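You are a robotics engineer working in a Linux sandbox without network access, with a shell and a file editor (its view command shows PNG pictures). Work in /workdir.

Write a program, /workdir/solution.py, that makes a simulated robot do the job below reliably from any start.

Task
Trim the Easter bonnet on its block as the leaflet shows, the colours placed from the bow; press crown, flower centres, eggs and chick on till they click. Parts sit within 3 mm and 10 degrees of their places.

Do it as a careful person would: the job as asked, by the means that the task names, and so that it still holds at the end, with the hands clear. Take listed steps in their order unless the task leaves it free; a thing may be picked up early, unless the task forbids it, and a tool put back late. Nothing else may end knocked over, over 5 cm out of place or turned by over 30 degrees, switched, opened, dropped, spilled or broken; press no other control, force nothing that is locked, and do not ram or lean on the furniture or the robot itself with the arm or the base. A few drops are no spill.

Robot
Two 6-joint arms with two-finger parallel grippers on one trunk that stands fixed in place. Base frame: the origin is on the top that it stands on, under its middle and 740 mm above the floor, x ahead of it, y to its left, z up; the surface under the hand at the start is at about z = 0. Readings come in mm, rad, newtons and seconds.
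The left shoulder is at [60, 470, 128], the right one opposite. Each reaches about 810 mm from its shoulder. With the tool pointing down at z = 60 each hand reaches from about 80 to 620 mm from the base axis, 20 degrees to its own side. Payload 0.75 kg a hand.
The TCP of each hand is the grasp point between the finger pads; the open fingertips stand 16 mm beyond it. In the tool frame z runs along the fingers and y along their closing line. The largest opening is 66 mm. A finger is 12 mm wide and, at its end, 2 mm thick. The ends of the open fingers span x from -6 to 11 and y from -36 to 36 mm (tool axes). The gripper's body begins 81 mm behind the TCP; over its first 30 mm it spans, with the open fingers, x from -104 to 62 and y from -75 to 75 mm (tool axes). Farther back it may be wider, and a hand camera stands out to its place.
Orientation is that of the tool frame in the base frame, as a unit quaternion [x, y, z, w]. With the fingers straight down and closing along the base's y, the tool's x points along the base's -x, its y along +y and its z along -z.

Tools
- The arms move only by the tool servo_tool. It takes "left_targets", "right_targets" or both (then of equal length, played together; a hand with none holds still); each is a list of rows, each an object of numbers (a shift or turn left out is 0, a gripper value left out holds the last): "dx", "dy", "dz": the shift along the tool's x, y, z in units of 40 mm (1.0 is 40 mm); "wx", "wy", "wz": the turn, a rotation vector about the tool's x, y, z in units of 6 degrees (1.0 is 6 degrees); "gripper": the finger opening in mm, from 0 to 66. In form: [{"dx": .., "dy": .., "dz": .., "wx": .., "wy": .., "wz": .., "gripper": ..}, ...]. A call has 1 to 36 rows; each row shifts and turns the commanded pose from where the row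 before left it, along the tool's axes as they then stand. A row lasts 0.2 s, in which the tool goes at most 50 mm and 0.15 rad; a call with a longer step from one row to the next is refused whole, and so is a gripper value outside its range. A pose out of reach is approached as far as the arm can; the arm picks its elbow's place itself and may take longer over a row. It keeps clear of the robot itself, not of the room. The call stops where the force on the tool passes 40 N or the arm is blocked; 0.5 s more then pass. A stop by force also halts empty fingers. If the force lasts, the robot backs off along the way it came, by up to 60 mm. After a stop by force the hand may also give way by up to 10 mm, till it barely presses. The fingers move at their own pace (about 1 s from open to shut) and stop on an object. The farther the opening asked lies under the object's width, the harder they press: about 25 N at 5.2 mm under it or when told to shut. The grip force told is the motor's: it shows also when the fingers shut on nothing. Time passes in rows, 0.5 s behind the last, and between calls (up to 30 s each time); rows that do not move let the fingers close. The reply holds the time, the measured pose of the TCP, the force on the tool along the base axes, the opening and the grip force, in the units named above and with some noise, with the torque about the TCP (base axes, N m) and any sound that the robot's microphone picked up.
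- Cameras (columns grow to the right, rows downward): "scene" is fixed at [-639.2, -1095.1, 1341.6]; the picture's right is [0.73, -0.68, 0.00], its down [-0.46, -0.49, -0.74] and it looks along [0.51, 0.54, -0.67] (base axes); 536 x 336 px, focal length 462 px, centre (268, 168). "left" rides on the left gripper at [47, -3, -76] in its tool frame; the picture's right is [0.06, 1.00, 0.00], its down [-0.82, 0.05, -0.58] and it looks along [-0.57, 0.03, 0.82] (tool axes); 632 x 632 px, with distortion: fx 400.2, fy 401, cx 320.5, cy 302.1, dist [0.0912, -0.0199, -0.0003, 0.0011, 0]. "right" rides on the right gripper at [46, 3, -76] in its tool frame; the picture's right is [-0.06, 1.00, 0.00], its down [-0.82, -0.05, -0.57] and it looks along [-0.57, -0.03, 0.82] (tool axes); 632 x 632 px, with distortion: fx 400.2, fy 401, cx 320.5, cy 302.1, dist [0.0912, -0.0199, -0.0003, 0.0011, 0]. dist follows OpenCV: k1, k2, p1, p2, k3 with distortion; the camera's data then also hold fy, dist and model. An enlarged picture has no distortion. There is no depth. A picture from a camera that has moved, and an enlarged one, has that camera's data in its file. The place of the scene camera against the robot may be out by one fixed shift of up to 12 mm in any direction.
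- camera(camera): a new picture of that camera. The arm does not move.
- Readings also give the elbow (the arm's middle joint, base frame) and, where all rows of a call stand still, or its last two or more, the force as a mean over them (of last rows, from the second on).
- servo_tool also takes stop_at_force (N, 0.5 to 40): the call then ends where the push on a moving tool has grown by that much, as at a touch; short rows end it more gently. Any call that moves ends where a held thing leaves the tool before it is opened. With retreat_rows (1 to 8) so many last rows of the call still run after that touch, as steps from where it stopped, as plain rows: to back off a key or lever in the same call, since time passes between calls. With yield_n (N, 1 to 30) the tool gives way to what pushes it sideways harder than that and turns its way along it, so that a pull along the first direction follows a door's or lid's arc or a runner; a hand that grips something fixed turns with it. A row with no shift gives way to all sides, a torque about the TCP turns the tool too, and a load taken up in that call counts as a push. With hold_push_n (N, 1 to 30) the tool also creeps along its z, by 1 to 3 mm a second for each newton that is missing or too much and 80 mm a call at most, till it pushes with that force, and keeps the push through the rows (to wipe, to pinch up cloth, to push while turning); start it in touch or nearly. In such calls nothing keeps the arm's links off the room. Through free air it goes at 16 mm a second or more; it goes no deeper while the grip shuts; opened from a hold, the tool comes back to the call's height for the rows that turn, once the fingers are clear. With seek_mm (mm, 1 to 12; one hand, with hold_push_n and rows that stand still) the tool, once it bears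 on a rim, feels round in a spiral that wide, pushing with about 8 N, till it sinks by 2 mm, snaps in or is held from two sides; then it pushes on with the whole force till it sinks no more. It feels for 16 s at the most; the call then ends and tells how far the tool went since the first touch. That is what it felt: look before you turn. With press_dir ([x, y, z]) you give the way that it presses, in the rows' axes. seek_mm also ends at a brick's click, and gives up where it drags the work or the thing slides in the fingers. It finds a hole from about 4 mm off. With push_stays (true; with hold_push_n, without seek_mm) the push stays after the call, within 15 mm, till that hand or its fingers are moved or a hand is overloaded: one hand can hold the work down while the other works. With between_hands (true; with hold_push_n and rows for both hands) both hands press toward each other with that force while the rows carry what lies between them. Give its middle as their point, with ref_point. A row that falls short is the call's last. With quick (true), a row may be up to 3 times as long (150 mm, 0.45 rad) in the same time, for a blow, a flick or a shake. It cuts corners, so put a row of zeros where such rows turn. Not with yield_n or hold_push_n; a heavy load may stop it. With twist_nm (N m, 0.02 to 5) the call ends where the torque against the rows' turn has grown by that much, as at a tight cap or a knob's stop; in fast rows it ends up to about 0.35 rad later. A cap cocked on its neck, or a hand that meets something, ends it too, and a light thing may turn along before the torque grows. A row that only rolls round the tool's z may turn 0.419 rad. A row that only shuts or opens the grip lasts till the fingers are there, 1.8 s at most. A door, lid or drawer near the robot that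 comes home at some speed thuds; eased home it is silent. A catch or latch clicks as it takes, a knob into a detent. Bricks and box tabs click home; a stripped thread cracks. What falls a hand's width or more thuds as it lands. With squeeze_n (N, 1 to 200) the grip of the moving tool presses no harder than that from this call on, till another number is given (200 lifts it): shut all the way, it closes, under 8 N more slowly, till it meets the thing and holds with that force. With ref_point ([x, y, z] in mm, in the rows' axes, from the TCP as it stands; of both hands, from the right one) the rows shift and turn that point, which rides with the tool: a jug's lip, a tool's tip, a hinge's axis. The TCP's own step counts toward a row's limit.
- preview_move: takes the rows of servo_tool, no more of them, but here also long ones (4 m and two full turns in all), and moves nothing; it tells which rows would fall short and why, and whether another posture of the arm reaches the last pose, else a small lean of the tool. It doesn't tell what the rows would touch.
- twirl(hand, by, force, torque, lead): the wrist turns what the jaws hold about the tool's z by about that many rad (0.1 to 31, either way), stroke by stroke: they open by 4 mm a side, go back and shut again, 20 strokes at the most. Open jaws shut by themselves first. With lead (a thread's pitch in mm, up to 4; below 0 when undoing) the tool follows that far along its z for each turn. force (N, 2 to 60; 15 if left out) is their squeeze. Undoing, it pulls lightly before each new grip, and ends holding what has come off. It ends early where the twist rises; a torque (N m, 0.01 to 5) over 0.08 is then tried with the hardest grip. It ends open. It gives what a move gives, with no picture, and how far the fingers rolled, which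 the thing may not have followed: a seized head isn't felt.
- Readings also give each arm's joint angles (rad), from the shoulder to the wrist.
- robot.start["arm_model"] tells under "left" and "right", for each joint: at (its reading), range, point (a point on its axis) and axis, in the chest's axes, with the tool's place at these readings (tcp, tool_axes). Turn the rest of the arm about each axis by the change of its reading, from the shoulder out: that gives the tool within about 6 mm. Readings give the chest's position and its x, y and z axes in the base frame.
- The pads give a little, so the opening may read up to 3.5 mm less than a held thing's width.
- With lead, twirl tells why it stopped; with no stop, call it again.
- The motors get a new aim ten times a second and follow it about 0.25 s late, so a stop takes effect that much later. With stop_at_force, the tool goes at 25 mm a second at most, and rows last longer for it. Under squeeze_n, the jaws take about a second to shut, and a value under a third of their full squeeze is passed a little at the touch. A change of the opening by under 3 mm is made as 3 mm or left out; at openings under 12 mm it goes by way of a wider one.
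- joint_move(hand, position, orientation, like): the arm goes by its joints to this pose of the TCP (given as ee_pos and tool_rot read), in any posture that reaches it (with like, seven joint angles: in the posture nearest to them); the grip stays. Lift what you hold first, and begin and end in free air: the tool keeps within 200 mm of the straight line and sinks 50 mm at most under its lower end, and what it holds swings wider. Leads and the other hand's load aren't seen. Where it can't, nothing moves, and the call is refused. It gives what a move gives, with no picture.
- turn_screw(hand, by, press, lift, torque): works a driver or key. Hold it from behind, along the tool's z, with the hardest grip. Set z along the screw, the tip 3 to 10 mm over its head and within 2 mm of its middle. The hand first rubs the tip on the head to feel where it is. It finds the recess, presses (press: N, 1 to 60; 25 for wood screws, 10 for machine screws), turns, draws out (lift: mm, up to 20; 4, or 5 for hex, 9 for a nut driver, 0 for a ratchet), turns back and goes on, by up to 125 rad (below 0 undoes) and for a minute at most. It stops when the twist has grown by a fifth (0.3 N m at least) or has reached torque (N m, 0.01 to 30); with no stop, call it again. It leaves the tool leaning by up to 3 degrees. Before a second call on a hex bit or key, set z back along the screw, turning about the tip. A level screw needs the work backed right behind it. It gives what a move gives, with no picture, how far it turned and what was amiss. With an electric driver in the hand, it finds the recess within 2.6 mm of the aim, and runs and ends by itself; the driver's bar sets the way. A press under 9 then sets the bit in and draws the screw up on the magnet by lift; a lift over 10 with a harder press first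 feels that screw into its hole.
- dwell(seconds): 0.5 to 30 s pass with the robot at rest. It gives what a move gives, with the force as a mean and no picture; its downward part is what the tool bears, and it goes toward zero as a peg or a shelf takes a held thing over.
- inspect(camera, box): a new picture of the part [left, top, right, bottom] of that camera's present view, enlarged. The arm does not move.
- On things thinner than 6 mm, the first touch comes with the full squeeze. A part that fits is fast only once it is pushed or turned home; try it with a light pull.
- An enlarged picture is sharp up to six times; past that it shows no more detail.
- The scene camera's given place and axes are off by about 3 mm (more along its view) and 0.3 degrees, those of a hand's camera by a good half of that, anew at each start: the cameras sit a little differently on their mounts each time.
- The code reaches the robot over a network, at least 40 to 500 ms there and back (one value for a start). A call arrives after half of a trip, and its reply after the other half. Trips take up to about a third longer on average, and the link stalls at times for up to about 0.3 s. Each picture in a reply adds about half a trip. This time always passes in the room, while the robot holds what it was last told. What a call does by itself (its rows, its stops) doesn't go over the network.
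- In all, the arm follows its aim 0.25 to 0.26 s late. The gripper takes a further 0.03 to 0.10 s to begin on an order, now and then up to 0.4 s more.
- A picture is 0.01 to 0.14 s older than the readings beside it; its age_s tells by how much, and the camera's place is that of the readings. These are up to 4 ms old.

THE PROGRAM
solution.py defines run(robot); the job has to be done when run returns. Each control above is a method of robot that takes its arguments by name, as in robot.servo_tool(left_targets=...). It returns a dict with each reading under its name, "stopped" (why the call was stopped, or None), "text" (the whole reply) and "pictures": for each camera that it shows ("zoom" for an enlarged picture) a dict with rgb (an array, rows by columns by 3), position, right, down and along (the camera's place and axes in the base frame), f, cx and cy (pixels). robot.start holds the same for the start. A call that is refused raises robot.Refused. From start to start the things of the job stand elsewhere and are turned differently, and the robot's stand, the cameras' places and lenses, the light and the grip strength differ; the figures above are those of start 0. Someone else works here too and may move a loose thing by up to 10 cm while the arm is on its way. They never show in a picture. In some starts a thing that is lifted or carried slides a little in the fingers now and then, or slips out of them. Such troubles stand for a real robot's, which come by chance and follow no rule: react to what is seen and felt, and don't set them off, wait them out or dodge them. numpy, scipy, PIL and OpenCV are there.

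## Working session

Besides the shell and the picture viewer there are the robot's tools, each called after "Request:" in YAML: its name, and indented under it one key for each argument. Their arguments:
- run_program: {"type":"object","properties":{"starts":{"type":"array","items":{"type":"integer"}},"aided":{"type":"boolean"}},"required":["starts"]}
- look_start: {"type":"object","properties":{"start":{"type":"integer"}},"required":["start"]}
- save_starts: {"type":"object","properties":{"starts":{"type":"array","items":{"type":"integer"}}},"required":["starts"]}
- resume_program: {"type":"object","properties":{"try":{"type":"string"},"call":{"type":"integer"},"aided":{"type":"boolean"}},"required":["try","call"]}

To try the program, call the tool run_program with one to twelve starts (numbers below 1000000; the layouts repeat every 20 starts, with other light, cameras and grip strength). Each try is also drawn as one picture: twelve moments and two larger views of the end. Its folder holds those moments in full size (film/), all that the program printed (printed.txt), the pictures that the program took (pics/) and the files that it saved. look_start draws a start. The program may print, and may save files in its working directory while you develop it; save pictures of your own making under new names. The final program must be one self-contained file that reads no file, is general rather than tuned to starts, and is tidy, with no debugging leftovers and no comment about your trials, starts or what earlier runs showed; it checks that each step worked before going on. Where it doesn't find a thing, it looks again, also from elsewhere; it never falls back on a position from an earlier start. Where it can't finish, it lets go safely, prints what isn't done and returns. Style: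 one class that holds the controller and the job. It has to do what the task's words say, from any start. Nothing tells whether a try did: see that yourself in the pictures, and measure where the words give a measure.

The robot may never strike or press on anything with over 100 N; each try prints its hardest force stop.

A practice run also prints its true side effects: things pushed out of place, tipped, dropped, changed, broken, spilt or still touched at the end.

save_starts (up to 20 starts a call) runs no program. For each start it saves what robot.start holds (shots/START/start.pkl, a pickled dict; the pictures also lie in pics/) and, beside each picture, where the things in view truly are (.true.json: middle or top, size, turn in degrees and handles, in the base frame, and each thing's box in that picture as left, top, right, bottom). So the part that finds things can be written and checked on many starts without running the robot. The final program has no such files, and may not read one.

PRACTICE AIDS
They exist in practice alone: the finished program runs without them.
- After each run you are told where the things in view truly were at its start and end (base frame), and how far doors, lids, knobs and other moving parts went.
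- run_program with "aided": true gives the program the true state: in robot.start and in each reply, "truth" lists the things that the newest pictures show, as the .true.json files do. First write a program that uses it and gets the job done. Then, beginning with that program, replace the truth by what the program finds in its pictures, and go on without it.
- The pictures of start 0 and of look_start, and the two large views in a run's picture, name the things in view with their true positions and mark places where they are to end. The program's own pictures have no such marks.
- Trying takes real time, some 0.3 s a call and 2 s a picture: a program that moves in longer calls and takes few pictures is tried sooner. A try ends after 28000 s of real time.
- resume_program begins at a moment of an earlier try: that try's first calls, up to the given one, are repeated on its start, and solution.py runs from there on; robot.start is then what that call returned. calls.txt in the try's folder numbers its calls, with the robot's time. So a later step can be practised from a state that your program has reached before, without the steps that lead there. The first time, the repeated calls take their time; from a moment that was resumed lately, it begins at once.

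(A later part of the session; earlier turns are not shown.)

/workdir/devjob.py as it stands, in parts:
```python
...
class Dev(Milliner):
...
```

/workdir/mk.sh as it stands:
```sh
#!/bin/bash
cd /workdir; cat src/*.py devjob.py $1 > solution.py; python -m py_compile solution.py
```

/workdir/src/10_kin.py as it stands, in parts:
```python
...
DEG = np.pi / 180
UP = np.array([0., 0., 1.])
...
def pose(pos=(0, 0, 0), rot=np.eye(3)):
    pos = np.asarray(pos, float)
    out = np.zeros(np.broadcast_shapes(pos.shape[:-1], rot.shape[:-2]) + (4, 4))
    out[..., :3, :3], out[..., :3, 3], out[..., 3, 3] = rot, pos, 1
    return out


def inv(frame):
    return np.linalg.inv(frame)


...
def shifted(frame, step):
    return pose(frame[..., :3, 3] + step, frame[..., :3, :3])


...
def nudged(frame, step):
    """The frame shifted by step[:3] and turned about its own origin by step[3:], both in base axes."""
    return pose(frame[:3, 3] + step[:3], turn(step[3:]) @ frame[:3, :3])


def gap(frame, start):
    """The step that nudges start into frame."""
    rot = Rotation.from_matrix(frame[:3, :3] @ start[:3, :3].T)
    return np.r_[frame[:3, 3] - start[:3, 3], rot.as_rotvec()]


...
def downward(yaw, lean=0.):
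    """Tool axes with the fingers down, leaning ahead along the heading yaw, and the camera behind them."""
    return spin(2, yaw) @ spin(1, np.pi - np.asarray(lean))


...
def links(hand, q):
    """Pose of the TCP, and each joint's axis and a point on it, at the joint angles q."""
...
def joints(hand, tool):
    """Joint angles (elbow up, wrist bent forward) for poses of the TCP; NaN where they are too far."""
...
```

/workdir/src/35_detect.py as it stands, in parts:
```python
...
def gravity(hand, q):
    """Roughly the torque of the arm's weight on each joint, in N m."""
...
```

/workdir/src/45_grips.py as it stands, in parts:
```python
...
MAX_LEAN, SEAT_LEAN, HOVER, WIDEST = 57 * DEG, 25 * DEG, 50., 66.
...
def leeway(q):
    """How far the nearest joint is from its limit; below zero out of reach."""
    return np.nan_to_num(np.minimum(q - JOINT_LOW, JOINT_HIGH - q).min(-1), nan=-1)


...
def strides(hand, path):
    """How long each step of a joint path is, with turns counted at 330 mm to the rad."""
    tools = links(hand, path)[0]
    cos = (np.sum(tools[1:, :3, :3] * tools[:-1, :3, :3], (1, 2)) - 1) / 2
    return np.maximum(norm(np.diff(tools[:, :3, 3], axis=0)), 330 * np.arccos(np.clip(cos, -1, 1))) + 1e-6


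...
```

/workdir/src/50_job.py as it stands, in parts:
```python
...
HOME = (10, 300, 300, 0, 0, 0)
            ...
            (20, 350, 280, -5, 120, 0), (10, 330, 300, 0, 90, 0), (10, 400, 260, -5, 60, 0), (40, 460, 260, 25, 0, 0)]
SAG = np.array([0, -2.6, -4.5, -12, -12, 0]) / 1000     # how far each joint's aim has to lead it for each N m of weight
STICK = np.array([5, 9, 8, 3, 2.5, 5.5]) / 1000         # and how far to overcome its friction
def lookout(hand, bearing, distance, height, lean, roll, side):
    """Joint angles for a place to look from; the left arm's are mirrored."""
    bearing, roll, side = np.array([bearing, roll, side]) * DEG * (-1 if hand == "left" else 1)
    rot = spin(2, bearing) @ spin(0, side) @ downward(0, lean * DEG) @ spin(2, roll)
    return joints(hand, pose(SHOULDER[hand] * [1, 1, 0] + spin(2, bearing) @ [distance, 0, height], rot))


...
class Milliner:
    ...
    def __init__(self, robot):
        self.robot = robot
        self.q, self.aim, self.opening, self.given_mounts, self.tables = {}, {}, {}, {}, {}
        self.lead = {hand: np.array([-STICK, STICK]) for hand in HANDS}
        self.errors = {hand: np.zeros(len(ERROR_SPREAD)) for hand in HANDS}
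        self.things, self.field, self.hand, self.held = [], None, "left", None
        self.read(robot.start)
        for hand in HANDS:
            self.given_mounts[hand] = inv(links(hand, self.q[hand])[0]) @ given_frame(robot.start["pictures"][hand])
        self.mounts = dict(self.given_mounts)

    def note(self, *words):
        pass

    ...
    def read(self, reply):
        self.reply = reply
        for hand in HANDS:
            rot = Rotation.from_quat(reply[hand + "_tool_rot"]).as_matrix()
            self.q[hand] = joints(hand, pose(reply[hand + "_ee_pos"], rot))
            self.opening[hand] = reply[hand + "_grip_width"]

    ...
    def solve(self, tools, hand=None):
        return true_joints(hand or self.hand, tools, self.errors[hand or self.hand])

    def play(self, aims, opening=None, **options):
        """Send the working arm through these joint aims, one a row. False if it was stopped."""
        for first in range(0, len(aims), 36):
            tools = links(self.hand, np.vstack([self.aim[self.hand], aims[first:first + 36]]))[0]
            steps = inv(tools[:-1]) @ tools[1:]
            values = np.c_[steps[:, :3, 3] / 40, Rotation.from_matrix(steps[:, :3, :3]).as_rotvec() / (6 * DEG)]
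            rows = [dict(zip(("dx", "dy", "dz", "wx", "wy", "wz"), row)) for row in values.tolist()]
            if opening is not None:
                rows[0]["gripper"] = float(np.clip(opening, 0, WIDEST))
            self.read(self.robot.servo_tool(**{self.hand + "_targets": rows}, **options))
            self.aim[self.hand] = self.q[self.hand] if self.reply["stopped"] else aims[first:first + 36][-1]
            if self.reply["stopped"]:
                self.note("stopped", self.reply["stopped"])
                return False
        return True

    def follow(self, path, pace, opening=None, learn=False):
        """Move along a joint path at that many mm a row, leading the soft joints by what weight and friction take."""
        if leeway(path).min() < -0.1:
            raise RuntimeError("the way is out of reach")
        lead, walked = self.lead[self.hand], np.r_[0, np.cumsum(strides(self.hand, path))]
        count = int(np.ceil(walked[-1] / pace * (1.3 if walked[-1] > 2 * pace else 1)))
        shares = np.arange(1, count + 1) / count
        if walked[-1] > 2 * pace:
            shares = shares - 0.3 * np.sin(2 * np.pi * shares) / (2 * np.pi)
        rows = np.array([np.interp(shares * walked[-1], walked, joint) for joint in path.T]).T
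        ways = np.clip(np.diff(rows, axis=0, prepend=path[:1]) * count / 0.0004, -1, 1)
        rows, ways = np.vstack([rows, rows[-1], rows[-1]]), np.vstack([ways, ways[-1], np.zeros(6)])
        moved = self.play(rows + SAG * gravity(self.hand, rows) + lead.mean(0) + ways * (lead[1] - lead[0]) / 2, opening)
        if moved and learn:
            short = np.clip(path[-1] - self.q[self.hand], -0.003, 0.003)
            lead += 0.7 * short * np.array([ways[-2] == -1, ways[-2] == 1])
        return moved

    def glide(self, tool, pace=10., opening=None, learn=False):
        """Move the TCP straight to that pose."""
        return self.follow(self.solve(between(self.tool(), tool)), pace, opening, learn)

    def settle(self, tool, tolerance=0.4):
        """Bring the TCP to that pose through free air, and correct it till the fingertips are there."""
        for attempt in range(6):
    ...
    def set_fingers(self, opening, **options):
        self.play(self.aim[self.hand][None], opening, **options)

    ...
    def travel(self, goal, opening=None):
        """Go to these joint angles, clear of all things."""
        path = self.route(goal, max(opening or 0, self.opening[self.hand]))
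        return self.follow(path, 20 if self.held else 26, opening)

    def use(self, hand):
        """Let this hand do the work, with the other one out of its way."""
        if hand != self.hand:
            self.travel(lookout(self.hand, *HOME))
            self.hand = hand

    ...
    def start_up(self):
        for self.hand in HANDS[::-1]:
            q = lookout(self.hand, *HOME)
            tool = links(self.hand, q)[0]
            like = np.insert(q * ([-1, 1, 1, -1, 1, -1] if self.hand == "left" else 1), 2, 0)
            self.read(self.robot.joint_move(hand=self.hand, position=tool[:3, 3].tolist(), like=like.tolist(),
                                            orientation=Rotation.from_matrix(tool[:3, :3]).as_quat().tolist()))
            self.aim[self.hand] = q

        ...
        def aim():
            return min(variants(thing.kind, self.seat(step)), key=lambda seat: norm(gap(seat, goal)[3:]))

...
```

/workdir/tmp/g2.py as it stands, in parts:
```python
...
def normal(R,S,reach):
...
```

Request:
resume_program:
  try: "014_start1"
  call: 54

```text
start 1: the program ran to its end; ended at 192 s after 116 calls; force stops 0; side effects: none; picture: runs/018_start1/film.png
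truly, at the start (base frame, mm): wooden hat block middle [333.0, 22.0, 34.0], turned -109.0 degrees; bonnet brim middle [273.0, 273.0, 13.0], turned 158.0 degrees; lilac hatband middle [484.0, 201.0, 7.0], turned 101.0 degrees; yarn nest middle [496.0, 314.0, 7.0], turned 171.0 degrees; felt leaf ring middle [232.0, -133.0, 6.0], turned -94.0 degrees; large pink flower middle [404.0, -320.0, 9.0], turned -6.0 degrees; small purple flower middle [444.0, -392.0, 9.0], turned 35.0 degrees; felt leaf ring middle [215.0, -341.0, 6.0], turned -99.0 degrees; large lilac flower middle [292.0, -342.0, 9.0], turned 165.0 degrees; small white flower middle [154.0, -62.0, 9.0], turned -121.0 degrees; felt leaf ring middle [141.0, -223.0, 6.0], turned 149.0 degrees; large purple flower middle [307.0, -158.0, 9.0], turned -5.0 degrees; small pink flower middle [283.0, -244.0, 9.0], turned -179.0 degrees; bonnet crown middle [480.0, 63.0, 26.0], turned -98.0 degrees; felt chick middle [480.0, 393.0, 12.0], turned 7.0 degrees; flower centre middle [419.0, 244.0, 8.0], turned -168.0 degrees
truly, at the end (base frame, mm): wooden hat block middle [333.0, 22.0, 34.0], turned -109.0 degrees; bonnet brim middle [273.0, 273.0, 13.0], turned 158.0 degrees; lilac hatband middle [484.0, 201.0, 7.0], turned 101.0 degrees; yarn nest middle [496.0, 314.0, 7.0], turned 171.0 degrees; felt leaf ring middle [232.0, -133.0, 6.0], turned -94.0 degrees; large pink flower middle [404.0, -320.0, 9.0], turned -6.0 degrees; small purple flower middle [444.0, -392.0, 9.0], turned 35.0 degrees; felt leaf ring middle [215.0, -341.0, 6.0], turned -99.0 degrees; large lilac flower middle [292.0, -342.0, 9.0], turned 165.0 degrees; small white flower middle [154.0, -62.0, 9.0], turned -121.0 degrees; felt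 leaf ring middle [141.0, -223.0, 6.0], turned 149.0 degrees; large purple flower middle [307.0, -158.0, 9.0], turned -5.0 degrees; small pink flower middle [283.0, -244.0, 9.0], turned -179.0 degrees; bonnet crown middle [480.0, 63.0, 26.0], turned -98.0 degrees; felt chick middle [480.0, 393.0, 12.0], turned 7.0 degrees; flower centre middle [419.0, 244.0, 8.0], turned -168.0 degrees
 167.0
[-3.77  3.43  8.46] [ -0.68 -17.56   3.4 ] [  6.07   3.61  22.15  -0.08 -43.25   9.82] [-5.32 -0.86 -2.  ] 167.8
[-3.42  3.95  8.59] [ -1.19 -16.67   3.99] [  6.87   2.92  23.8    0.44 -43.33  11.19] [ 4.36 -0.96  0.54] 168.7
[-3.45  4.99  8.47] [ -1.6  -16.89   4.34] [  8.71   2.99  23.32   0.77 -43.12  13.35] [ 2.04 -0.33  0.57] 169.5
[-3.36  6.06  8.47] [ -1.34 -16.65   4.25] [ 10.85   2.97  23.38   0.45 -42.9   15.42] [ 2.15 -0.73 -0.03] 170.3
dx 1mm
[-3.38  6.28  8.56] [ -1.33 -16.8    4.32] [ 11.27   3.01  23.63   0.43 -43.33  15.92] [-3.63 -0.58 -1.83] 171.2
[-2.26  6.85 11.45] [ -1.21 -12.3    4.08] [ 12.34   3.03  33.25   0.45 -48.45  16.87] [-7.59 -0.09 -1.57] 172.0
[-1.59  6.64 12.87] [-0.83 -9.74  4.08] [ 12.06   2.76  38.43   0.18 -50.79  16.68] [-8.45  0.23 -0.76] 172.8
[-1.08  6.81 15.  ] [-0.64 -6.86  3.89] [ 12.4    3.86  43.61   0.1  -54.18  16.91] [-10.65  -0.56  -0.91] 173.7
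[-0.12  6.78 16.33] [-0.59 -3.85  3.7 ] [ 12.35   2.74  50.01   0.17 -56.45  16.74] [-11.17  -0.52  -2.2 ] 174.5
[ 0.66  6.71 18.18] [-0.39 -0.46  4.07] [ 12.25   3.05  55.66   0.11 -59.01  17.09] [-12.48   0.23  -0.89] 175.3
[ 2.62  6.96 18.91] [-0.51  1.11  4.17] [ 12.78  -3.78  70.15   0.28 -65.11  17.82] [-12.99   0.75  -0.08] 176.2
[ 3.63  7.09 18.62] [-0.7   1.59  3.78] [ 13.04  -7.87  76.34   0.48 -66.73  17.68] [-13.17  -0.39  -1.07] 177.0
[ 4.85  7.09 18.68] [-0.46  1.24  3.86] [ 13.24 -13.42  86.3    0.22 -71.47  18.05] [-13.14   0.2   -0.07] 177.8
[ 5.39  7.09 18.64] [-0.51  0.58  3.74] [ 13.27 -16.29  91.18   0.24 -74.14  17.97] [-13.02   0.39  -0.18] 178.7
dz 1mm in 5
[ 5.31  7.17 18.32] [-0.6   0.21  3.84] [ 13.4  -16.39  90.29   0.31 -73.53  18.2 ] [-10.09   0.1   -0.23] 180.3
[ 5.5   7.55 19.67] [-0.66 -0.77  4.19] [ 14.1  -17.36  96.5    0.31 -79.75  19.32] [-8.99 -0.19  0.16] 181.9
[ 5.81  7.49 20.57] [-0.64 -0.51  4.17] [ 13.99 -18.   100.67   0.3  -83.01  19.22] [-7.09 -0.25  1.03] 183.6
[ 5.36  7.63 20.61] [-0.63 -4.12  3.78] [ 14.29 -19.09 102.71   0.12 -87.56  19.17] [-10.32  -0.72  -0.81] 185.2
[ 5.49  7.82 20.6 ] [-0.66 -4.09  3.66] [ 14.66 -19.57 103.54   0.14 -87.88  19.43] [-8.35  0.06 -0.86] 186.8
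[ 5.44  7.92 21.29] [-0.67 -4.27  3.63] [ 14.83 -19.14 105.1    0.13 -90.06  19.59] [-6.71 -0.73  0.63] 188.5
[ 5.42  8.08 22.25] [-0.76 -5.23  3.6 ] [ 15.09 -19.34 108.67   0.17 -94.37  19.86] [-9.76 -0.29 -0.73] 190.1
[ 6.42  8.02 24.3 ] [-0.77 -3.78  3.6 ] [  14.97  -21.2   118.82    0.23 -101.22   19.84] [-11.68  -0.34  -0.19] 191.8
```

```bash
cd /workdir; cut -c1-200 runs/018_start1/printed.txt | head -38
```

```text
[54 0s r] route 3 3
[55 131s l] route 462 462
[-1.57 -1.73 -6.73] [  0.37 -13.89   4.01] [ -2.92  -6.77 -10.58  -0.68   3.43   0.87] [10.51 -0.32  2.72] 138.0
tiny
[-1.64 -1.63 -6.74] [  0.28 -14.13   3.94] [ -2.77  -6.66 -10.8   -0.61   3.31   0.96] [ 9.2  -0.03  3.14] 138.9
[-1.78 -1.59 -6.75] [  0.24 -14.3    3.89] [ -2.71  -6.11 -11.78  -0.57   3.57   0.96] [ 9.14 -0.18  2.04] 139.7
[-1.8  -1.58 -6.76] [  0.21 -14.5    3.89] [ -2.71  -6.24 -11.59  -0.55   3.3    0.96] [9.69 0.02 1.03] 140.5
[-1.86 -1.49 -6.87] [  0.16 -14.65   3.86] [ -2.56  -6.08 -12.22  -0.5    3.62   1.07] [8.45 0.   1.65] 141.4
[-2.01 -1.45 -6.87] [  0.12 -14.81   3.83] [ -2.5   -5.53 -13.2   -0.47   3.89   1.09] [ 8.6  -0.49  1.16] 142.2
[-2.01 -1.44 -6.87] [  0.04 -14.87   3.8 ] [ -2.52  -5.57 -13.15  -0.39   3.81   1.05] [ 8.28 -1.14  0.77] 143.1
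small
[-2.08 -1.35 -6.88] [  0.01 -15.04   3.78] [ -2.36  -5.42 -13.43  -0.37   3.78   1.18] [ 7.76 -0.05  0.57] 143.9
[-2.02 -1.35 -6.85] [ -0.03 -14.35   3.75] [ -2.37  -5.01 -14.05  -0.31   4.68   1.14] [ 6.57 -0.39  0.29] 144.7
[-2.38 -1.38 -6.49] [  0.25 -13.22   3.45] [ -2.35  -2.21 -17.76  -0.56   6.72   0.84] [11.57 -0.4   2.1 ] 145.6
[-2.45 -1.29 -6.5 ] [  0.23 -13.49   3.43] [ -2.19  -2.12 -17.95  -0.55   6.57   0.99] [9.15 0.17 1.24] 146.4
[-2.55 -1.33 -6.61] [  0.15 -13.65   3.44] [ -2.31  -1.81 -18.85  -0.47   6.99   0.87] [ 7.98 -0.16  2.06] 147.4
[-2.61 -1.24 -6.61] [  0.13 -13.81   3.39] [ -2.14  -1.66 -19.13  -0.46   6.96   0.98] [ 7.43 -0.24  1.27] 148.2
dz 1mm
[-2.71 -1.29 -6.62] [  0.1  -13.95   3.39] [ -2.25  -1.33 -19.72  -0.43   7.08   0.87] [6.16 0.53 0.59] 149.1
[-3.75 -1.3  -6.45] [ -0.16 -19.     3.24] [ -2.36  -1.19 -19.35  -0.31   1.51   0.61] [-2.11 -0.41 -1.76] 149.9
[-4.06 -1.3  -6.3 ] [ -0.24 -20.25   3.16] [ -2.4   -0.88 -19.4   -0.25   0.     0.5 ] [-1.84  0.9  -2.18] 150.7
[-4.46 -1.07 -6.21] [ -0.52 -22.47   3.2 ] [ -2.06  -1.08 -18.7   -0.04  -2.72   0.88] [-2.   -0.23 -2.36] 151.6
[-4.26 -1.26 -4.96] [ -0.16 -21.37   3.52] [ -2.34  -0.89 -14.87  -0.37  -5.64   0.98] [-2.6  -0.23 -3.25] 152.7
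[-4.4  -1.22 -4.77] [ -0.2  -21.58   3.52] [ -2.28  -0.36 -15.16  -0.34  -6.09   1.05] [-0.26 -0.61 -1.19] 153.5
[-4.87 -1.11 -4.59] [ -0.57 -24.29   3.26] [ -2.2   -0.69 -13.96  -0.05  -9.68   0.87] [-1.74 -0.89 -2.26] 154.3
[-4.78 -1.09 -2.75] [ -0.43 -23.46   3.18] [ -2.16  -0.12  -8.83  -0.17 -14.53   0.9 ] [-2.36 -0.44 -3.25] 155.2
[-4.66 -1.   -1.35] [ -0.63 -23.35   3.12] [ -2.11  -0.38  -3.71   0.03 -19.29   0.95] [-3.21  0.46 -2.45] 156.0
[-4.66 -1.13 -0.04] [ -0.65 -23.19   3.36] [ -2.4   -0.02   0.03   0.07 -23.24   0.95] [-2.55 -0.89 -2.34] 156.8
[-4.71 -1.04  0.26] [ -0.69 -23.21   3.33] [ -2.24   0.23   0.57   0.09 -24.06   1.1 ] [-2.86 -0.14 -2.25] 157.7
[-4.7  -1.13  1.67] [ -0.68 -22.91   2.81] [ -2.46   0.71   4.45   0.11 -28.12   0.41] [-3.66 -0.72 -1.73] 158.5
[-4.35 -0.75  3.31] [ -0.69 -21.89   2.99] [ -1.76   0.42  10.44   0.1  -32.78   1.37] [-3.44  0.1  -1.64] 159.5
[-4.33 -0.79  3.88] [ -0.65 -20.6    2.98] [ -1.86   1.65  10.13   0.11 -32.42   1.27] [ 3.78  0.2  -1.17] 160.3
[-5.   -1.    3.93] [ -1.04 -23.89   2.9 ] [ -2.42   1.7   10.25   0.43 -35.9    0.62] [ 0.11 -0.06 -1.6 ] 161.2
[-4.7  -0.94  5.49] [ -0.4  -22.48   2.94] [ -2.08   1.99  14.95  -0.19 -39.46   1.1 ] [-2.75  0.03 -3.05] 162.0
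dy 1mm
[-4.57 -0.88  5.72] [ -0.42 -21.98   2.93] [ -1.99   1.93  15.8   -0.16 -39.74   1.2 ] [-1.2  -0.   -2.08] 162.8
[-4.46 -0.7   6.45] [ -0.8  -21.19   2.69] [ -1.8    2.35  17.5    0.24 -41.07   1.14] [-3.37 -0.44 -2.04] 163.7
[-4.3  -0.54  6.57] [ -0.84 -20.69   3.37] [ -1.51   2.13  18.3    0.26 -41.14   2.11] [-1.75 -0.67 -2.46] 164.5
```

```bash
cd /workdir; cat > exp/e13.py <<'E'
def run(robot):
    m=Dev(robot,'/workdir/runs/014_start1/ck_54.pkl');m.use('left');h='left'
    T=pose([250,200,130],downward(-.96));q=m.solve(T);m.travel(q);T0=links(h,q)[0]
    def cmd(rows,**kw):
        m.read(m.robot.servo_tool(left_targets=rows,**kw));g=gap(links(h,m.q[h])[0],T0)
        return np.r_[g[:3]@T0[:3,:3],g[3:]@T0[:3,:3]*1000]
    cmd([dict(dy=.1)]*3)
    for s,n in((.05,1),(.2,1),(.5,1),(2,1),(.05,20),(.2,5),(.02,25)):
        print('dy',s,n,np.diff([cmd([dict(dy=s/40)]*n)[1] for k in range(13)]))
    cmd([dict(wx=.1)]*3)
    for s,n in((.3,1),(1,1),(3,1),(.3,10)):
        print('wx',s,n,np.diff([cmd([dict(wx=s/104.7)]*n)[3] for k in range(15)]).round(0))
    cmd([dict(dy=-.1)]*3)
    print('dy+rot',np.diff([cmd([dict(dy=-2/40,wy=.03*(-1)**k)])[1] for k in range(13)]))
    print('dy hold',np.diff([cmd([dict(dy=-2/40),{},{},{}])[1] for k in range(13)]))
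    print('dy 10',np.diff([cmd([dict(dy=-10/40)])[1] for k in range(10)]))
E
./mk.sh exp/e13.py
```

```text
(no output)
```

Request:
resume_program:
  try: "014_start1"
  call: 54

```text
start 1: the program ran to its end; ended at 436 s after 192 calls; force stops 0; side effects: none; picture: runs/019_start1/film.png
truly, at the start (base frame, mm): wooden hat block middle [333.0, 22.0, 34.0], turned -109.0 degrees; bonnet brim middle [273.0, 273.0, 13.0], turned 158.0 degrees; lilac hatband middle [484.0, 201.0, 7.0], turned 101.0 degrees; yarn nest middle [496.0, 314.0, 7.0], turned 171.0 degrees; felt leaf ring middle [232.0, -133.0, 6.0], turned -94.0 degrees; large pink flower middle [404.0, -320.0, 9.0], turned -6.0 degrees; small purple flower middle [444.0, -392.0, 9.0], turned 35.0 degrees; felt leaf ring middle [215.0, -341.0, 6.0], turned -99.0 degrees; large lilac flower middle [292.0, -342.0, 9.0], turned 165.0 degrees; small white flower middle [154.0, -62.0, 9.0], turned -121.0 degrees; felt leaf ring middle [141.0, -223.0, 6.0], turned 149.0 degrees; large purple flower middle [307.0, -158.0, 9.0], turned -5.0 degrees; small pink flower middle [283.0, -244.0, 9.0], turned -179.0 degrees; bonnet crown middle [480.0, 63.0, 26.0], turned -98.0 degrees; felt chick middle [480.0, 393.0, 12.0], turned 7.0 degrees; flower centre middle [419.0, 244.0, 8.0], turned -168.0 degrees
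truly, at the end (base frame, mm): wooden hat block middle [333.0, 22.0, 34.0], turned -109.0 degrees; bonnet brim middle [273.0, 273.0, 13.0], turned 158.0 degrees; lilac hatband middle [484.0, 201.0, 7.0], turned 101.0 degrees; yarn nest middle [496.0, 314.0, 7.0], turned 171.0 degrees; felt leaf ring middle [232.0, -133.0, 6.0], turned -94.0 degrees; large pink flower middle [404.0, -320.0, 9.0], turned -6.0 degrees; small purple flower middle [444.0, -392.0, 9.0], turned 35.0 degrees; felt leaf ring middle [215.0, -341.0, 6.0], turned -99.0 degrees; large lilac flower middle [292.0, -342.0, 9.0], turned 165.0 degrees; small white flower middle [154.0, -62.0, 9.0], turned -121.0 degrees; felt leaf ring middle [141.0, -223.0, 6.0], turned 149.0 degrees; large purple flower middle [307.0, -158.0, 9.0], turned -5.0 degrees; small pink flower middle [283.0, -244.0, 9.0], turned -179.0 degrees; bonnet crown middle [480.0, 63.0, 26.0], turned -98.0 degrees; felt chick middle [480.0, 393.0, 12.0], turned 7.0 degrees; flower centre middle [419.0, 244.0, 8.0], turned -168.0 degrees
[54 0s r] route 3 3
[55 131s l] route 312 312
dy 0.05 1 [ 0.    0.08  0.83  0.08  0.    0.08  0.08  0.    0.08  0.    0.08 -0.  ]
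dy 0.2 1 [ 0.08 -0.    0.08  0.36  0.39  0.08 -0.05  1.    0.08 -0.    0.08  0.  ]
dy 0.5 1 [0.05 1.05 0.77 0.08 1.   0.   1.25 0.   1.16 0.14 0.08 0.08]
dy 2 1 [1.51 1.99 2.35 2.08 1.49 1.88 1.   2.11 2.77 2.19 1.49 1.91]
dy 0.05 20 [2.58 2.17 1.46 2.88 1.99 1.89 1.63 1.37 2.5  1.95 2.8  1.37]
dy 0.2 5 [1.25 0.26 0.82 0.73 1.63 0.87 0.99 0.86 1.03 1.19 0.08 1.18]
dy 0.02 25 [ 0.51  0.28  0.24  0.17  0.17  0.08 -0.04  0.14  0.   -0.14  0.22  0.14]
wx 0.3 1 [-0.  0.  0.  1. -0. -0.  0.  0.  0.  0. 13. -0.  0.  0.]
wx 1 1 [ 0. -0.  1. -0.  0. -0.  0.  0. -0.  0. 15. -1.  0.  0.]
wx 3 1 [-0. 10. -1.  0.  7. -0.  9.  1.  0. -0.  8.  0.  1.  7.]
wx 0.3 10 [-1.  1. -0. 10.  5.  2.  8.  0. -0.  7.  9.  0. -0.  2.]
dy+rot [-2.47 -1.46 -1.65 -2.32 -2.35 -1.06 -1.89 -2.5  -2.38 -1.31 -1.61 -3.  ]
dy hold [-1.78 -1.47 -1.97 -2.6  -1.64 -1.53 -1.83 -2.86 -1.25 -2.56 -1.71 -2.53]
dy 10 [-10.59 -10.26  -9.48 -10.5  -10.18  -8.7   -9.85 -10.63  -9.76]
```

```bash
cd /workdir; python - <<'E'
s=open('src/50_job.py').read()
a=s.index('    def play(self');b=s.index('    def glide(self')
s=s[:a]+'''    def play(self, aims, opening=None, **options):
        """Send the working arm through these joint aims, one a row. False if it was stopped."""
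        hand = self.hand
        for first in range(0, len(aims), 36):
            rows, command = [], self.command[hand]
            for tool in links(hand, aims[first:first + 36])[0]:
                step = gap(inv(command) @ tool, pose())
                step = np.r_[step[:3].round(1), step[3:].round(3)]
                command = command @ nudged(pose(), step)
                rows.append(dict(zip(("dx", "dy", "dz", "wx", "wy", "wz"), (step / ROW_UNITS).tolist())))
            if opening is not None:
                rows[0]["gripper"] = float(np.clip(opening, 0, WIDEST))
            self.read(self.robot.servo_tool(**{hand + "_targets": rows}, **options))
            self.command[hand] = links(hand, self.q[hand])[0] if self.reply["stopped"] else command
            if self.reply["stopped"]:
                self.note("stopped", self.reply["stopped"])
                return False
        return True

    def follow(self, path, pace, opening=None, learn=False):
        """Move along a joint path at that many mm a row, leading the soft joints by what weight and friction take.

        The arm only takes up a new aim that differs enough from its last, so the hand rolls a little at the end."""
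        if leeway(path).min() < -0.1:
            raise RuntimeError("the way is out of reach")
        lead, walked = self.lead[self.hand], np.r_[0, np.cumsum(strides(self.hand, path))]
        ease = 0.3 * (walked[-1] > 2 * pace)
        count = int(np.ceil(walked[-1] / pace * (1 + ease)))
        shares = np.arange(1, count + 1) / count
        shares = shares - ease * np.sin(2 * np.pi * shares) / (2 * np.pi)
        rows = np.array([np.interp(shares * walked[-1], walked, joint) for joint in path.T]).T
        ways = np.clip(np.diff(rows, axis=0, prepend=path[:1]) * count / 0.0004, -1, 1)
        rows = np.vstack([rows, rows[-1] + FRESHEN, rows[-1], rows[-1]])
        ways = np.vstack([ways, ways[-1], ways[-1], np.zeros(6)])
        moved = self.play(rows + SAG * gravity(self.hand, rows) + lead.mean(0) + ways * (lead[1] - lead[0]) / 2, opening)
        if moved and learn:
            short = np.clip(path[-1] - self.q[self.hand], -0.004, 0.004) * [1, 1, 1, 1, 1, 0]
            lead += 0.7 * short * np.array([ways[-2] == -1, ways[-2] == 1])
        return moved

'''+s[b:]
s=s.replace("self.q, self.aim, self.opening","self.q, self.command, self.opening").replace("self.aim[self.hand] = q","self.command[self.hand] = tool")
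s=s.replace("self.play(self.aim[self.hand][None], opening, **options)","self.play(joints(self.hand, self.command[self.hand])[None], opening, **options)")
s=s.replace("SAG = np.array(","ROW_UNITS = np.repeat([40, 6 * DEG], 3)\nFRESHEN = np.array([0, 0, 0, 0, 0, 0.035])\nSAG = np.array(")
open('src/50_job.py','w').write(s)
E
cat > exp/e13.py <<'E'
def run(robot):
    m=Dev(robot);m.start_up();m.note=lambda *a:None;rng=np.random.default_rng(0);L=[]
    for h,P,yaw in(('left',[334,23,130],-1),('left',[300,300,60],0),('right',[334,-23,130],1.5),('right',[200,-250,60],0)):
        m.hand=h;T=pose(P,downward(yaw));m.follow(np.linspace(m.q[h],m.solve(T),20),26)
        for k in range(3):
            T1=shifted(T,rng.normal(size=3)*[3,3,1]);m.glide(shifted(T1,UP*20));out=[]
            for i in range(4):
                q0=m.q[h];lead=m.lead[h].copy();m.glide(T1,learn=True);out.append(gap(T1,m.tool())[:3].round(1));L.append((h,q0,m.solve(T1),m.q[h],lead))
            m.glide(shifted(T1,-UP*10),3,learn=True)
            print(*out,'|',gap(shifted(T1,-UP*10),m.tool())[:3].round(1))
        print((m.lead[h].mean(0)*1000).round(1),((m.lead[h][1]-m.lead[h][0])*500).round(1),gravity(h,m.q[h]))
        m.follow(np.linspace(m.q[h],lookout(h,*HOME),20),26)
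    pickle.dump(L,open('log.pkl','wb'))
E
./mk.sh exp/e13.py
```

```text
(no output)
```

Request:
run_program:
  starts: [1,5]
  aided: true

```text
start 1: the program ran to its end; ended at 163 s after 82 calls; force stops 0; side effects: none; picture: runs/020_start1/film.png
truly, at the start (base frame, mm): wooden hat block middle [333.0, 22.0, 34.0], turned -109.0 degrees; bonnet brim middle [273.0, 273.0, 13.0], turned 158.0 degrees; lilac hatband middle [484.0, 201.0, 7.0], turned 101.0 degrees; yarn nest middle [496.0, 314.0, 7.0], turned 171.0 degrees; felt leaf ring middle [232.0, -133.0, 6.0], turned -94.0 degrees; large pink flower middle [404.0, -320.0, 9.0], turned -6.0 degrees; small purple flower middle [444.0, -392.0, 9.0], turned 35.0 degrees; felt leaf ring middle [215.0, -341.0, 6.0], turned -99.0 degrees; large lilac flower middle [292.0, -342.0, 9.0], turned 165.0 degrees; small white flower middle [154.0, -62.0, 9.0], turned -121.0 degrees; felt leaf ring middle [141.0, -223.0, 6.0], turned 149.0 degrees; large purple flower middle [307.0, -158.0, 9.0], turned -5.0 degrees; small pink flower middle [283.0, -244.0, 9.0], turned -179.0 degrees; bonnet crown middle [480.0, 63.0, 26.0], turned -98.0 degrees; felt chick middle [480.0, 393.0, 12.0], turned 7.0 degrees; flower centre middle [419.0, 244.0, 8.0], turned -168.0 degrees
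truly, at the end (base frame, mm): wooden hat block middle [333.0, 22.0, 34.0], turned -109.0 degrees; bonnet brim middle [273.0, 273.0, 13.0], turned 158.0 degrees; lilac hatband middle [484.0, 201.0, 7.0], turned 101.0 degrees; yarn nest middle [496.0, 314.0, 7.0], turned 171.0 degrees; felt leaf ring middle [232.0, -133.0, 6.0], turned -94.0 degrees; large pink flower middle [404.0, -320.0, 9.0], turned -6.0 degrees; small purple flower middle [444.0, -392.0, 9.0], turned 35.0 degrees; felt leaf ring middle [215.0, -341.0, 6.0], turned -99.0 degrees; large lilac flower middle [292.0, -342.0, 9.0], turned 165.0 degrees; small white flower middle [154.0, -62.0, 9.0], turned -121.0 degrees; felt leaf ring middle [200.0, -241.0, 6.0], turned 152.0 degrees; large purple flower middle [307.0, -158.0, 9.0], turned -5.0 degrees; small pink flower middle [283.0, -244.0, 9.0], turned -179.0 degrees; bonnet crown middle [480.0, 63.0, 26.0], turned -98.0 degrees; felt chick middle [480.0, 393.0, 12.0], turned 7.0 degrees; flower centre middle [419.0, 244.0, 8.0], turned -168.0 degrees
[0.1 0.  0.8] [-0.6  1.1 -0.8] [ 0.6  0.  -1.3] [0.1 0.2 0.8] | [ 0.2  0.4 -2.9]
[ 0.5  0.3 -2.8] [-0.6 -0.4 -0.2] [-0.9  1.8 -3. ] [ 0.4  0.3 -2.1] | [-0.2  0.4  1.8]
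[ 0.2 -0.1  0.3] [-0.2  0.1  1.9] [-0.6  0.9 -0. ] [ 0.1 -0.1  1.2] | [-0.1  0.2 -1.5]
[ 0.4 -1.2  4.4  1.6 -0.2  0. ] [ 4.6  9.6  7.2 -0.   1.7  5.5] [0.   8.62 3.86 0.   0.   0.  ]
[ 0.5 -0.8  0.6] [-0.1 -0.6 -0.4] [-1.   0.2 -0.6] [-0.6  0.8 -0.1] | [ 0.1 -0.3 -0.8]
[ 0.5 -0.3 -0.2] [-0.2 -0.4 -0.9] [-0.7  0.8  0.3] [ 0.5 -0.7 -0.5] | [0.1 0.3 1. ]
[-0.2 -0.5 -1.2] [-0.7 -0.3  0.2] [-0.2 -0.7 -0.6] [-0.5  0.2  0.4] | [-0.1  0.9  0.1]
[-0.3  0.1  6.  -0.5 -2.6  0. ] [ 5.5  6.   8.  -1.4  1.4  5.5] [0.   4.22 3.09 0.   0.   0.  ]
[-0.6 -1.   0.3] [ 0.4  0.6 -0.2] [-0.6 -1.3 -2.9] [ 0.   0.1 -2.6] | [ 0.8  0.2 -0.8]
[0.3 0.2 0.5] [-0.3  0.  -1.4] [-0.3 -0.9 -0.5] [-0.   0.3  0.8] | [-0.5  0.   1.4]
[ 0.5  0.1 -2.1] [-0.4  0.2  0.1] [ 0.2 -0.1 -0.2] [0.2 0.6 2.9] | [0.4 0.5 0.9]
[ 0.1 -0.3  5.3  0.4 -3.7  0. ] [ 5.2 12.1 11.1  4.1  1.8  5.5] [ 0.    8.67  3.85  0.   -0.    0.  ]
[0.7 0.6 2.2] [-2.  -3.2 -2.4] [0.7 0.9 1.9] [-0.3 -1.3 -0.8] | [1.4 0.7 0.8]
[ 0.1 -0.2 -0.3] [ 1.  -0.5  0.4] [-1.2 -1.  -1.4] [0.3 1.3 0.2] | [-0.2 -0.5 -0.2]
[-0.6 -2.  -0.2] [0.1 0.  0.3] [-0.6  0.1 -0.6] [-0.1 -0.2 -0.6] | [-0.3  0.6  0.4]
[-0.4 -0.4  6.1 -0.7 -3.5  0. ] [ 4.5  6.4  7.3 -0.1  1.8  5.5] [ 0.    3.59  3.06  0.   -0.    0.  ]

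start 5: the program ran to its end; ended at 165 s after 82 calls; force stops 0; side effects: none; picture: runs/020_start5/film.png
truly, at the start (base frame, mm): wooden hat block middle [326.0, 137.0, 34.0], turned -91.0 degrees; bonnet brim middle [318.0, 331.0, 13.0], turned -89.0 degrees; lilac hatband middle [499.0, 308.0, 7.0], turned -87.0 degrees; yarn nest middle [477.0, 383.0, 7.0], turned -7.0 degrees; felt leaf ring middle [247.0, -21.0, 6.0], turned -92.0 degrees; large pink flower middle [190.0, -278.0, 9.0], turned 78.0 degrees; small purple flower middle [327.0, -263.0, 9.0], turned 88.0 degrees; felt leaf ring middle [115.0, -38.0, 6.0], turned -55.0 degrees; large lilac flower middle [111.0, 87.0, 9.0], turned -179.0 degrees; small white flower middle [340.0, -163.0, 9.0], turned 163.0 degrees; felt leaf ring middle [253.0, -178.0, 6.0], turned -56.0 degrees; large purple flower middle [356.0, 3.0, 9.0], turned 4.0 degrees; small pink flower middle [357.0, -65.0, 9.0], turned 16.0 degrees; bonnet crown middle [474.0, 211.0, 26.0], turned -78.0 degrees; felt chick middle [339.0, 482.0, 12.0], turned 99.0 degrees; flower centre middle [419.0, -187.0, 8.0], turned -96.0 degrees
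truly, at the end (base frame, mm): wooden hat block middle [326.0, 137.0, 34.0], turned -91.0 degrees; bonnet brim middle [233.0, 382.0, 13.0], turned -87.0 degrees; lilac hatband middle [499.0, 308.0, 7.0], turned -87.0 degrees; yarn nest middle [477.0, 383.0, 7.0], turned -7.0 degrees; felt leaf ring middle [247.0, -21.0, 6.0], turned -92.0 degrees; large pink flower middle [190.0, -278.0, 9.0], turned 78.0 degrees; small purple flower middle [327.0, -263.0, 9.0], turned 88.0 degrees; felt leaf ring middle [115.0, -38.0, 6.0], turned -55.0 degrees; large lilac flower middle [111.0, 87.0, 9.0], turned -179.0 degrees; small white flower middle [340.0, -163.0, 9.0], turned 163.0 degrees; felt leaf ring middle [253.0, -178.0, 6.0], turned -56.0 degrees; large purple flower middle [356.0, 3.0, 9.0], turned 4.0 degrees; small pink flower middle [357.0, -65.0, 9.0], turned 16.0 degrees; bonnet crown middle [474.0, 211.0, 26.0], turned -78.0 degrees; felt chick middle [339.0, 482.0, 12.0], turned 99.0 degrees; flower centre middle [419.0, -187.0, 8.0], turned -96.0 degrees
[-0.   0.1 -1.9] [-1.1  1.3 -3.4] [-0.2  1.3 -0.9] [-0.2  1.  -1.1] | [-0.1 -0.7 -0.3]
[-0.8  0.3  2.1] [-0.9  1.2 -2.3] [-0.2 -0.4 -1.2] [-0.2 -0.4 -1.1] | [-0.4  0.6  0.9]
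[-0.2  0.   1.1] [0.  0.2 1.4] [0.1 1.  0.2] [ 0.2  0.4 -1. ] | [-0.4 -0.5 -1.4]
[-0.3  0.7  3.9 -0.3  1.7  0. ] [ 4.9  9.   6.8 -0.4  2.2  5.5] [ 0.    8.63  3.85 -0.   -0.    0.  ]
[-0.1  0.3  0. ] [ 0.   0.2 -0.4] [ 0.   0.4 -0.4] [-0.7  0.4  0.4] | [ 0.3 -0.2  0. ]
[ 0.5  0.  -0. ] [ 0.3  0.  -0. ] [ 0.  -0.2  0.6] [-0.1 -0.2  0.1] | [-0.6  0.1 -0.4]
[ 0.3  0.7 -0.3] [ 0.7 -0.2  0.6] [-0.3  0.3 -0.7] [ 0.8 -0.7  0.2] | [ 1.2 -0.9  0.7]
[ 0.  -0.7  5.5  0.9 -1.6  0. ] [4.6 6.3 5.7 3.5 4.3 5.5] [ 0.    4.21  3.08  0.   -0.    0.  ]
[-0.4 -1.7 -2.6] [-0.6  0.9 -2. ] [-0.4 -0.1 -0.7] [-0.2 -0.6 -0.8] | [-0.1 -0.2  0.8]
[0.5 0.1 0.2] [-1.2 -0.9 -3.5] [ 0.7  0.9 -0.3] [-1.  -1.5 -2. ] | [0.4 0.  1.1]
[ 0.8 -0.4  1.5] [-0.1  0.7  2.4] [-0.3 -1.9 -0.2] [-0.1 -0.4 -0.4] | [-0.2 -0.  -0.7]
[-0.3  1.   7.  -0.5 -1.   0. ] [4.5 8.5 6.6 1.2 0.1 5.5] [ 0.    8.67  3.86  0.   -0.    0.  ]
[-0.2  0.   0.5] [0.5 0.8 0.7] [0.  0.1 0.7] [ 0.   0.5 -0.1] | [-0.7 -0.5  0.2]
[-0.1 -0.  -0.3] [ 0.2 -0.2  0.1] [-0.5 -0.3  0. ] [ 0.1 -0.   0. ] | [-0.   1.1 -0.1]
[-0.1 -0.7 -0.3] [0.  0.1 0.1] [-0.5 -0.2 -0.3] [ 0.5 -0.9 -0.4] | [0.8 0.4 0.8]
[-0.9 -1.3  7.6  1.1 -1.8  0. ] [2.2 5.5 6.5 1.3 2.  5.5] [ 0.    3.57  3.05 -0.   -0.    0.  ]
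```

```bash
cd /workdir; ls; wc -l src/*.py; cat mk.sh; cat devjob.py
```

```text
__pycache__
dev.py
devjob.py
exp
mk.sh
mont.py
pics
runs
shots
solution.py
src
start0
tmp
  115 src/10_kin.py
   91 src/20_shapes.py
  234 src/30_vision.py
  264 src/35_detect.py
  124 src/40_space.py
   60 src/45_grips.py
  430 src/50_job.py
 1318 total
#!/bin/bash
cd /workdir; cat src/*.py devjob.py $1 > solution.py; python -m py_compile solution.py
import pickle,os,time,glob,traceback
np.set_printoptions(precision=2,suppress=True,linewidth=200)
class Counter:
    def __init__(s,robot): s.robot=robot;s.n=0;s.start=robot.start;s.time=0;s.truth=None
    def __getattr__(s,name):
        def call(**kw):
            r=getattr(s.robot,name)(**kw);s.n+=1;s.time=r.get('time_s',s.time)
            if r.get('truth'): s.truth=r['truth']
            if r.get('sound') or 'click' in r['text'] or 'thud' in r['text']: print(f'  [{s.n}] SOUND',[l for l in r['text'].split('\n') if 'click' in l or 'thud' in l or 'sound' in l])
            return r
        return call
def draw(view,fits,scale=1):
    im=cv2.resize(np.clip(view.rgb[:,:,::-1],0,255).astype(np.uint8),None,fx=scale,fy=scale,interpolation=cv2.INTER_CUBIC)
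    for form,frame,*txt in fits:
        P=[outline(view,s,frame)[0] for s in form.solids.values()]+[r[0][facing(view,r,frame)] for r in form.creases]
        for u in project(view,carry(frame,np.vstack(P))): cv2.circle(im,tuple(int(v) for v in np.clip((u+.5)*scale,-999,9999)),0,(0,0,255),-1)
    return im
class Dev(Milliner):
    def __init__(s,robot,ck=None):
        c=Counter(robot)
        if ck:
            s.__dict__.update(pickle.load(open(ck,'rb')));s.robot=c;c.n=s.calls;s.field=distance_field(s.heights);s.read(robot.start if 'left_ee_pos' in robot.start else s.reply)
        else: super().__init__(c)
    def note(s,*w):
        print(f'[{s.robot.n} {s.robot.time:.0f}s {s.hand[0]}]',*[np.round(x,2) if isinstance(x,(float,np.ndarray)) else x for x in w])
    def save(s,tag=''):
        s.calls=s.robot.n;d={k:v for k,v in s.__dict__.items() if k not in('robot','field')};d['reply']={k:v for k,v in s.reply.items() if k!='pictures'}
        d['heights']=np.float32(s.heights)
        pickle.dump(d,open(f'ck_{s.calls}.pkl','wb'));s.note('checkpoint',tag)
    def look(s):
        p=s.picture();v=s.place_view(s.view_of(s.hand,p));v.n=s.robot.n
        pickle.dump(dict(pic={k:x for k,x in p.items() if k!='rgb'},png=cv2.imencode('.png',p['rgb'])[1],hand=s.hand,opening=dict(s.opening),things=s.things,held=s.held,truth=s.robot.truth),open(f'v_{v.n}.pkl','wb'))
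        return v
    def show(s,view,*fits):
        cv2.imwrite(f'd_{view.n}.jpg',draw(view,[(SHAPES[k],f) for k,f in fits]),[cv2.IMWRITE_JPEG_QUALITY,92])
```

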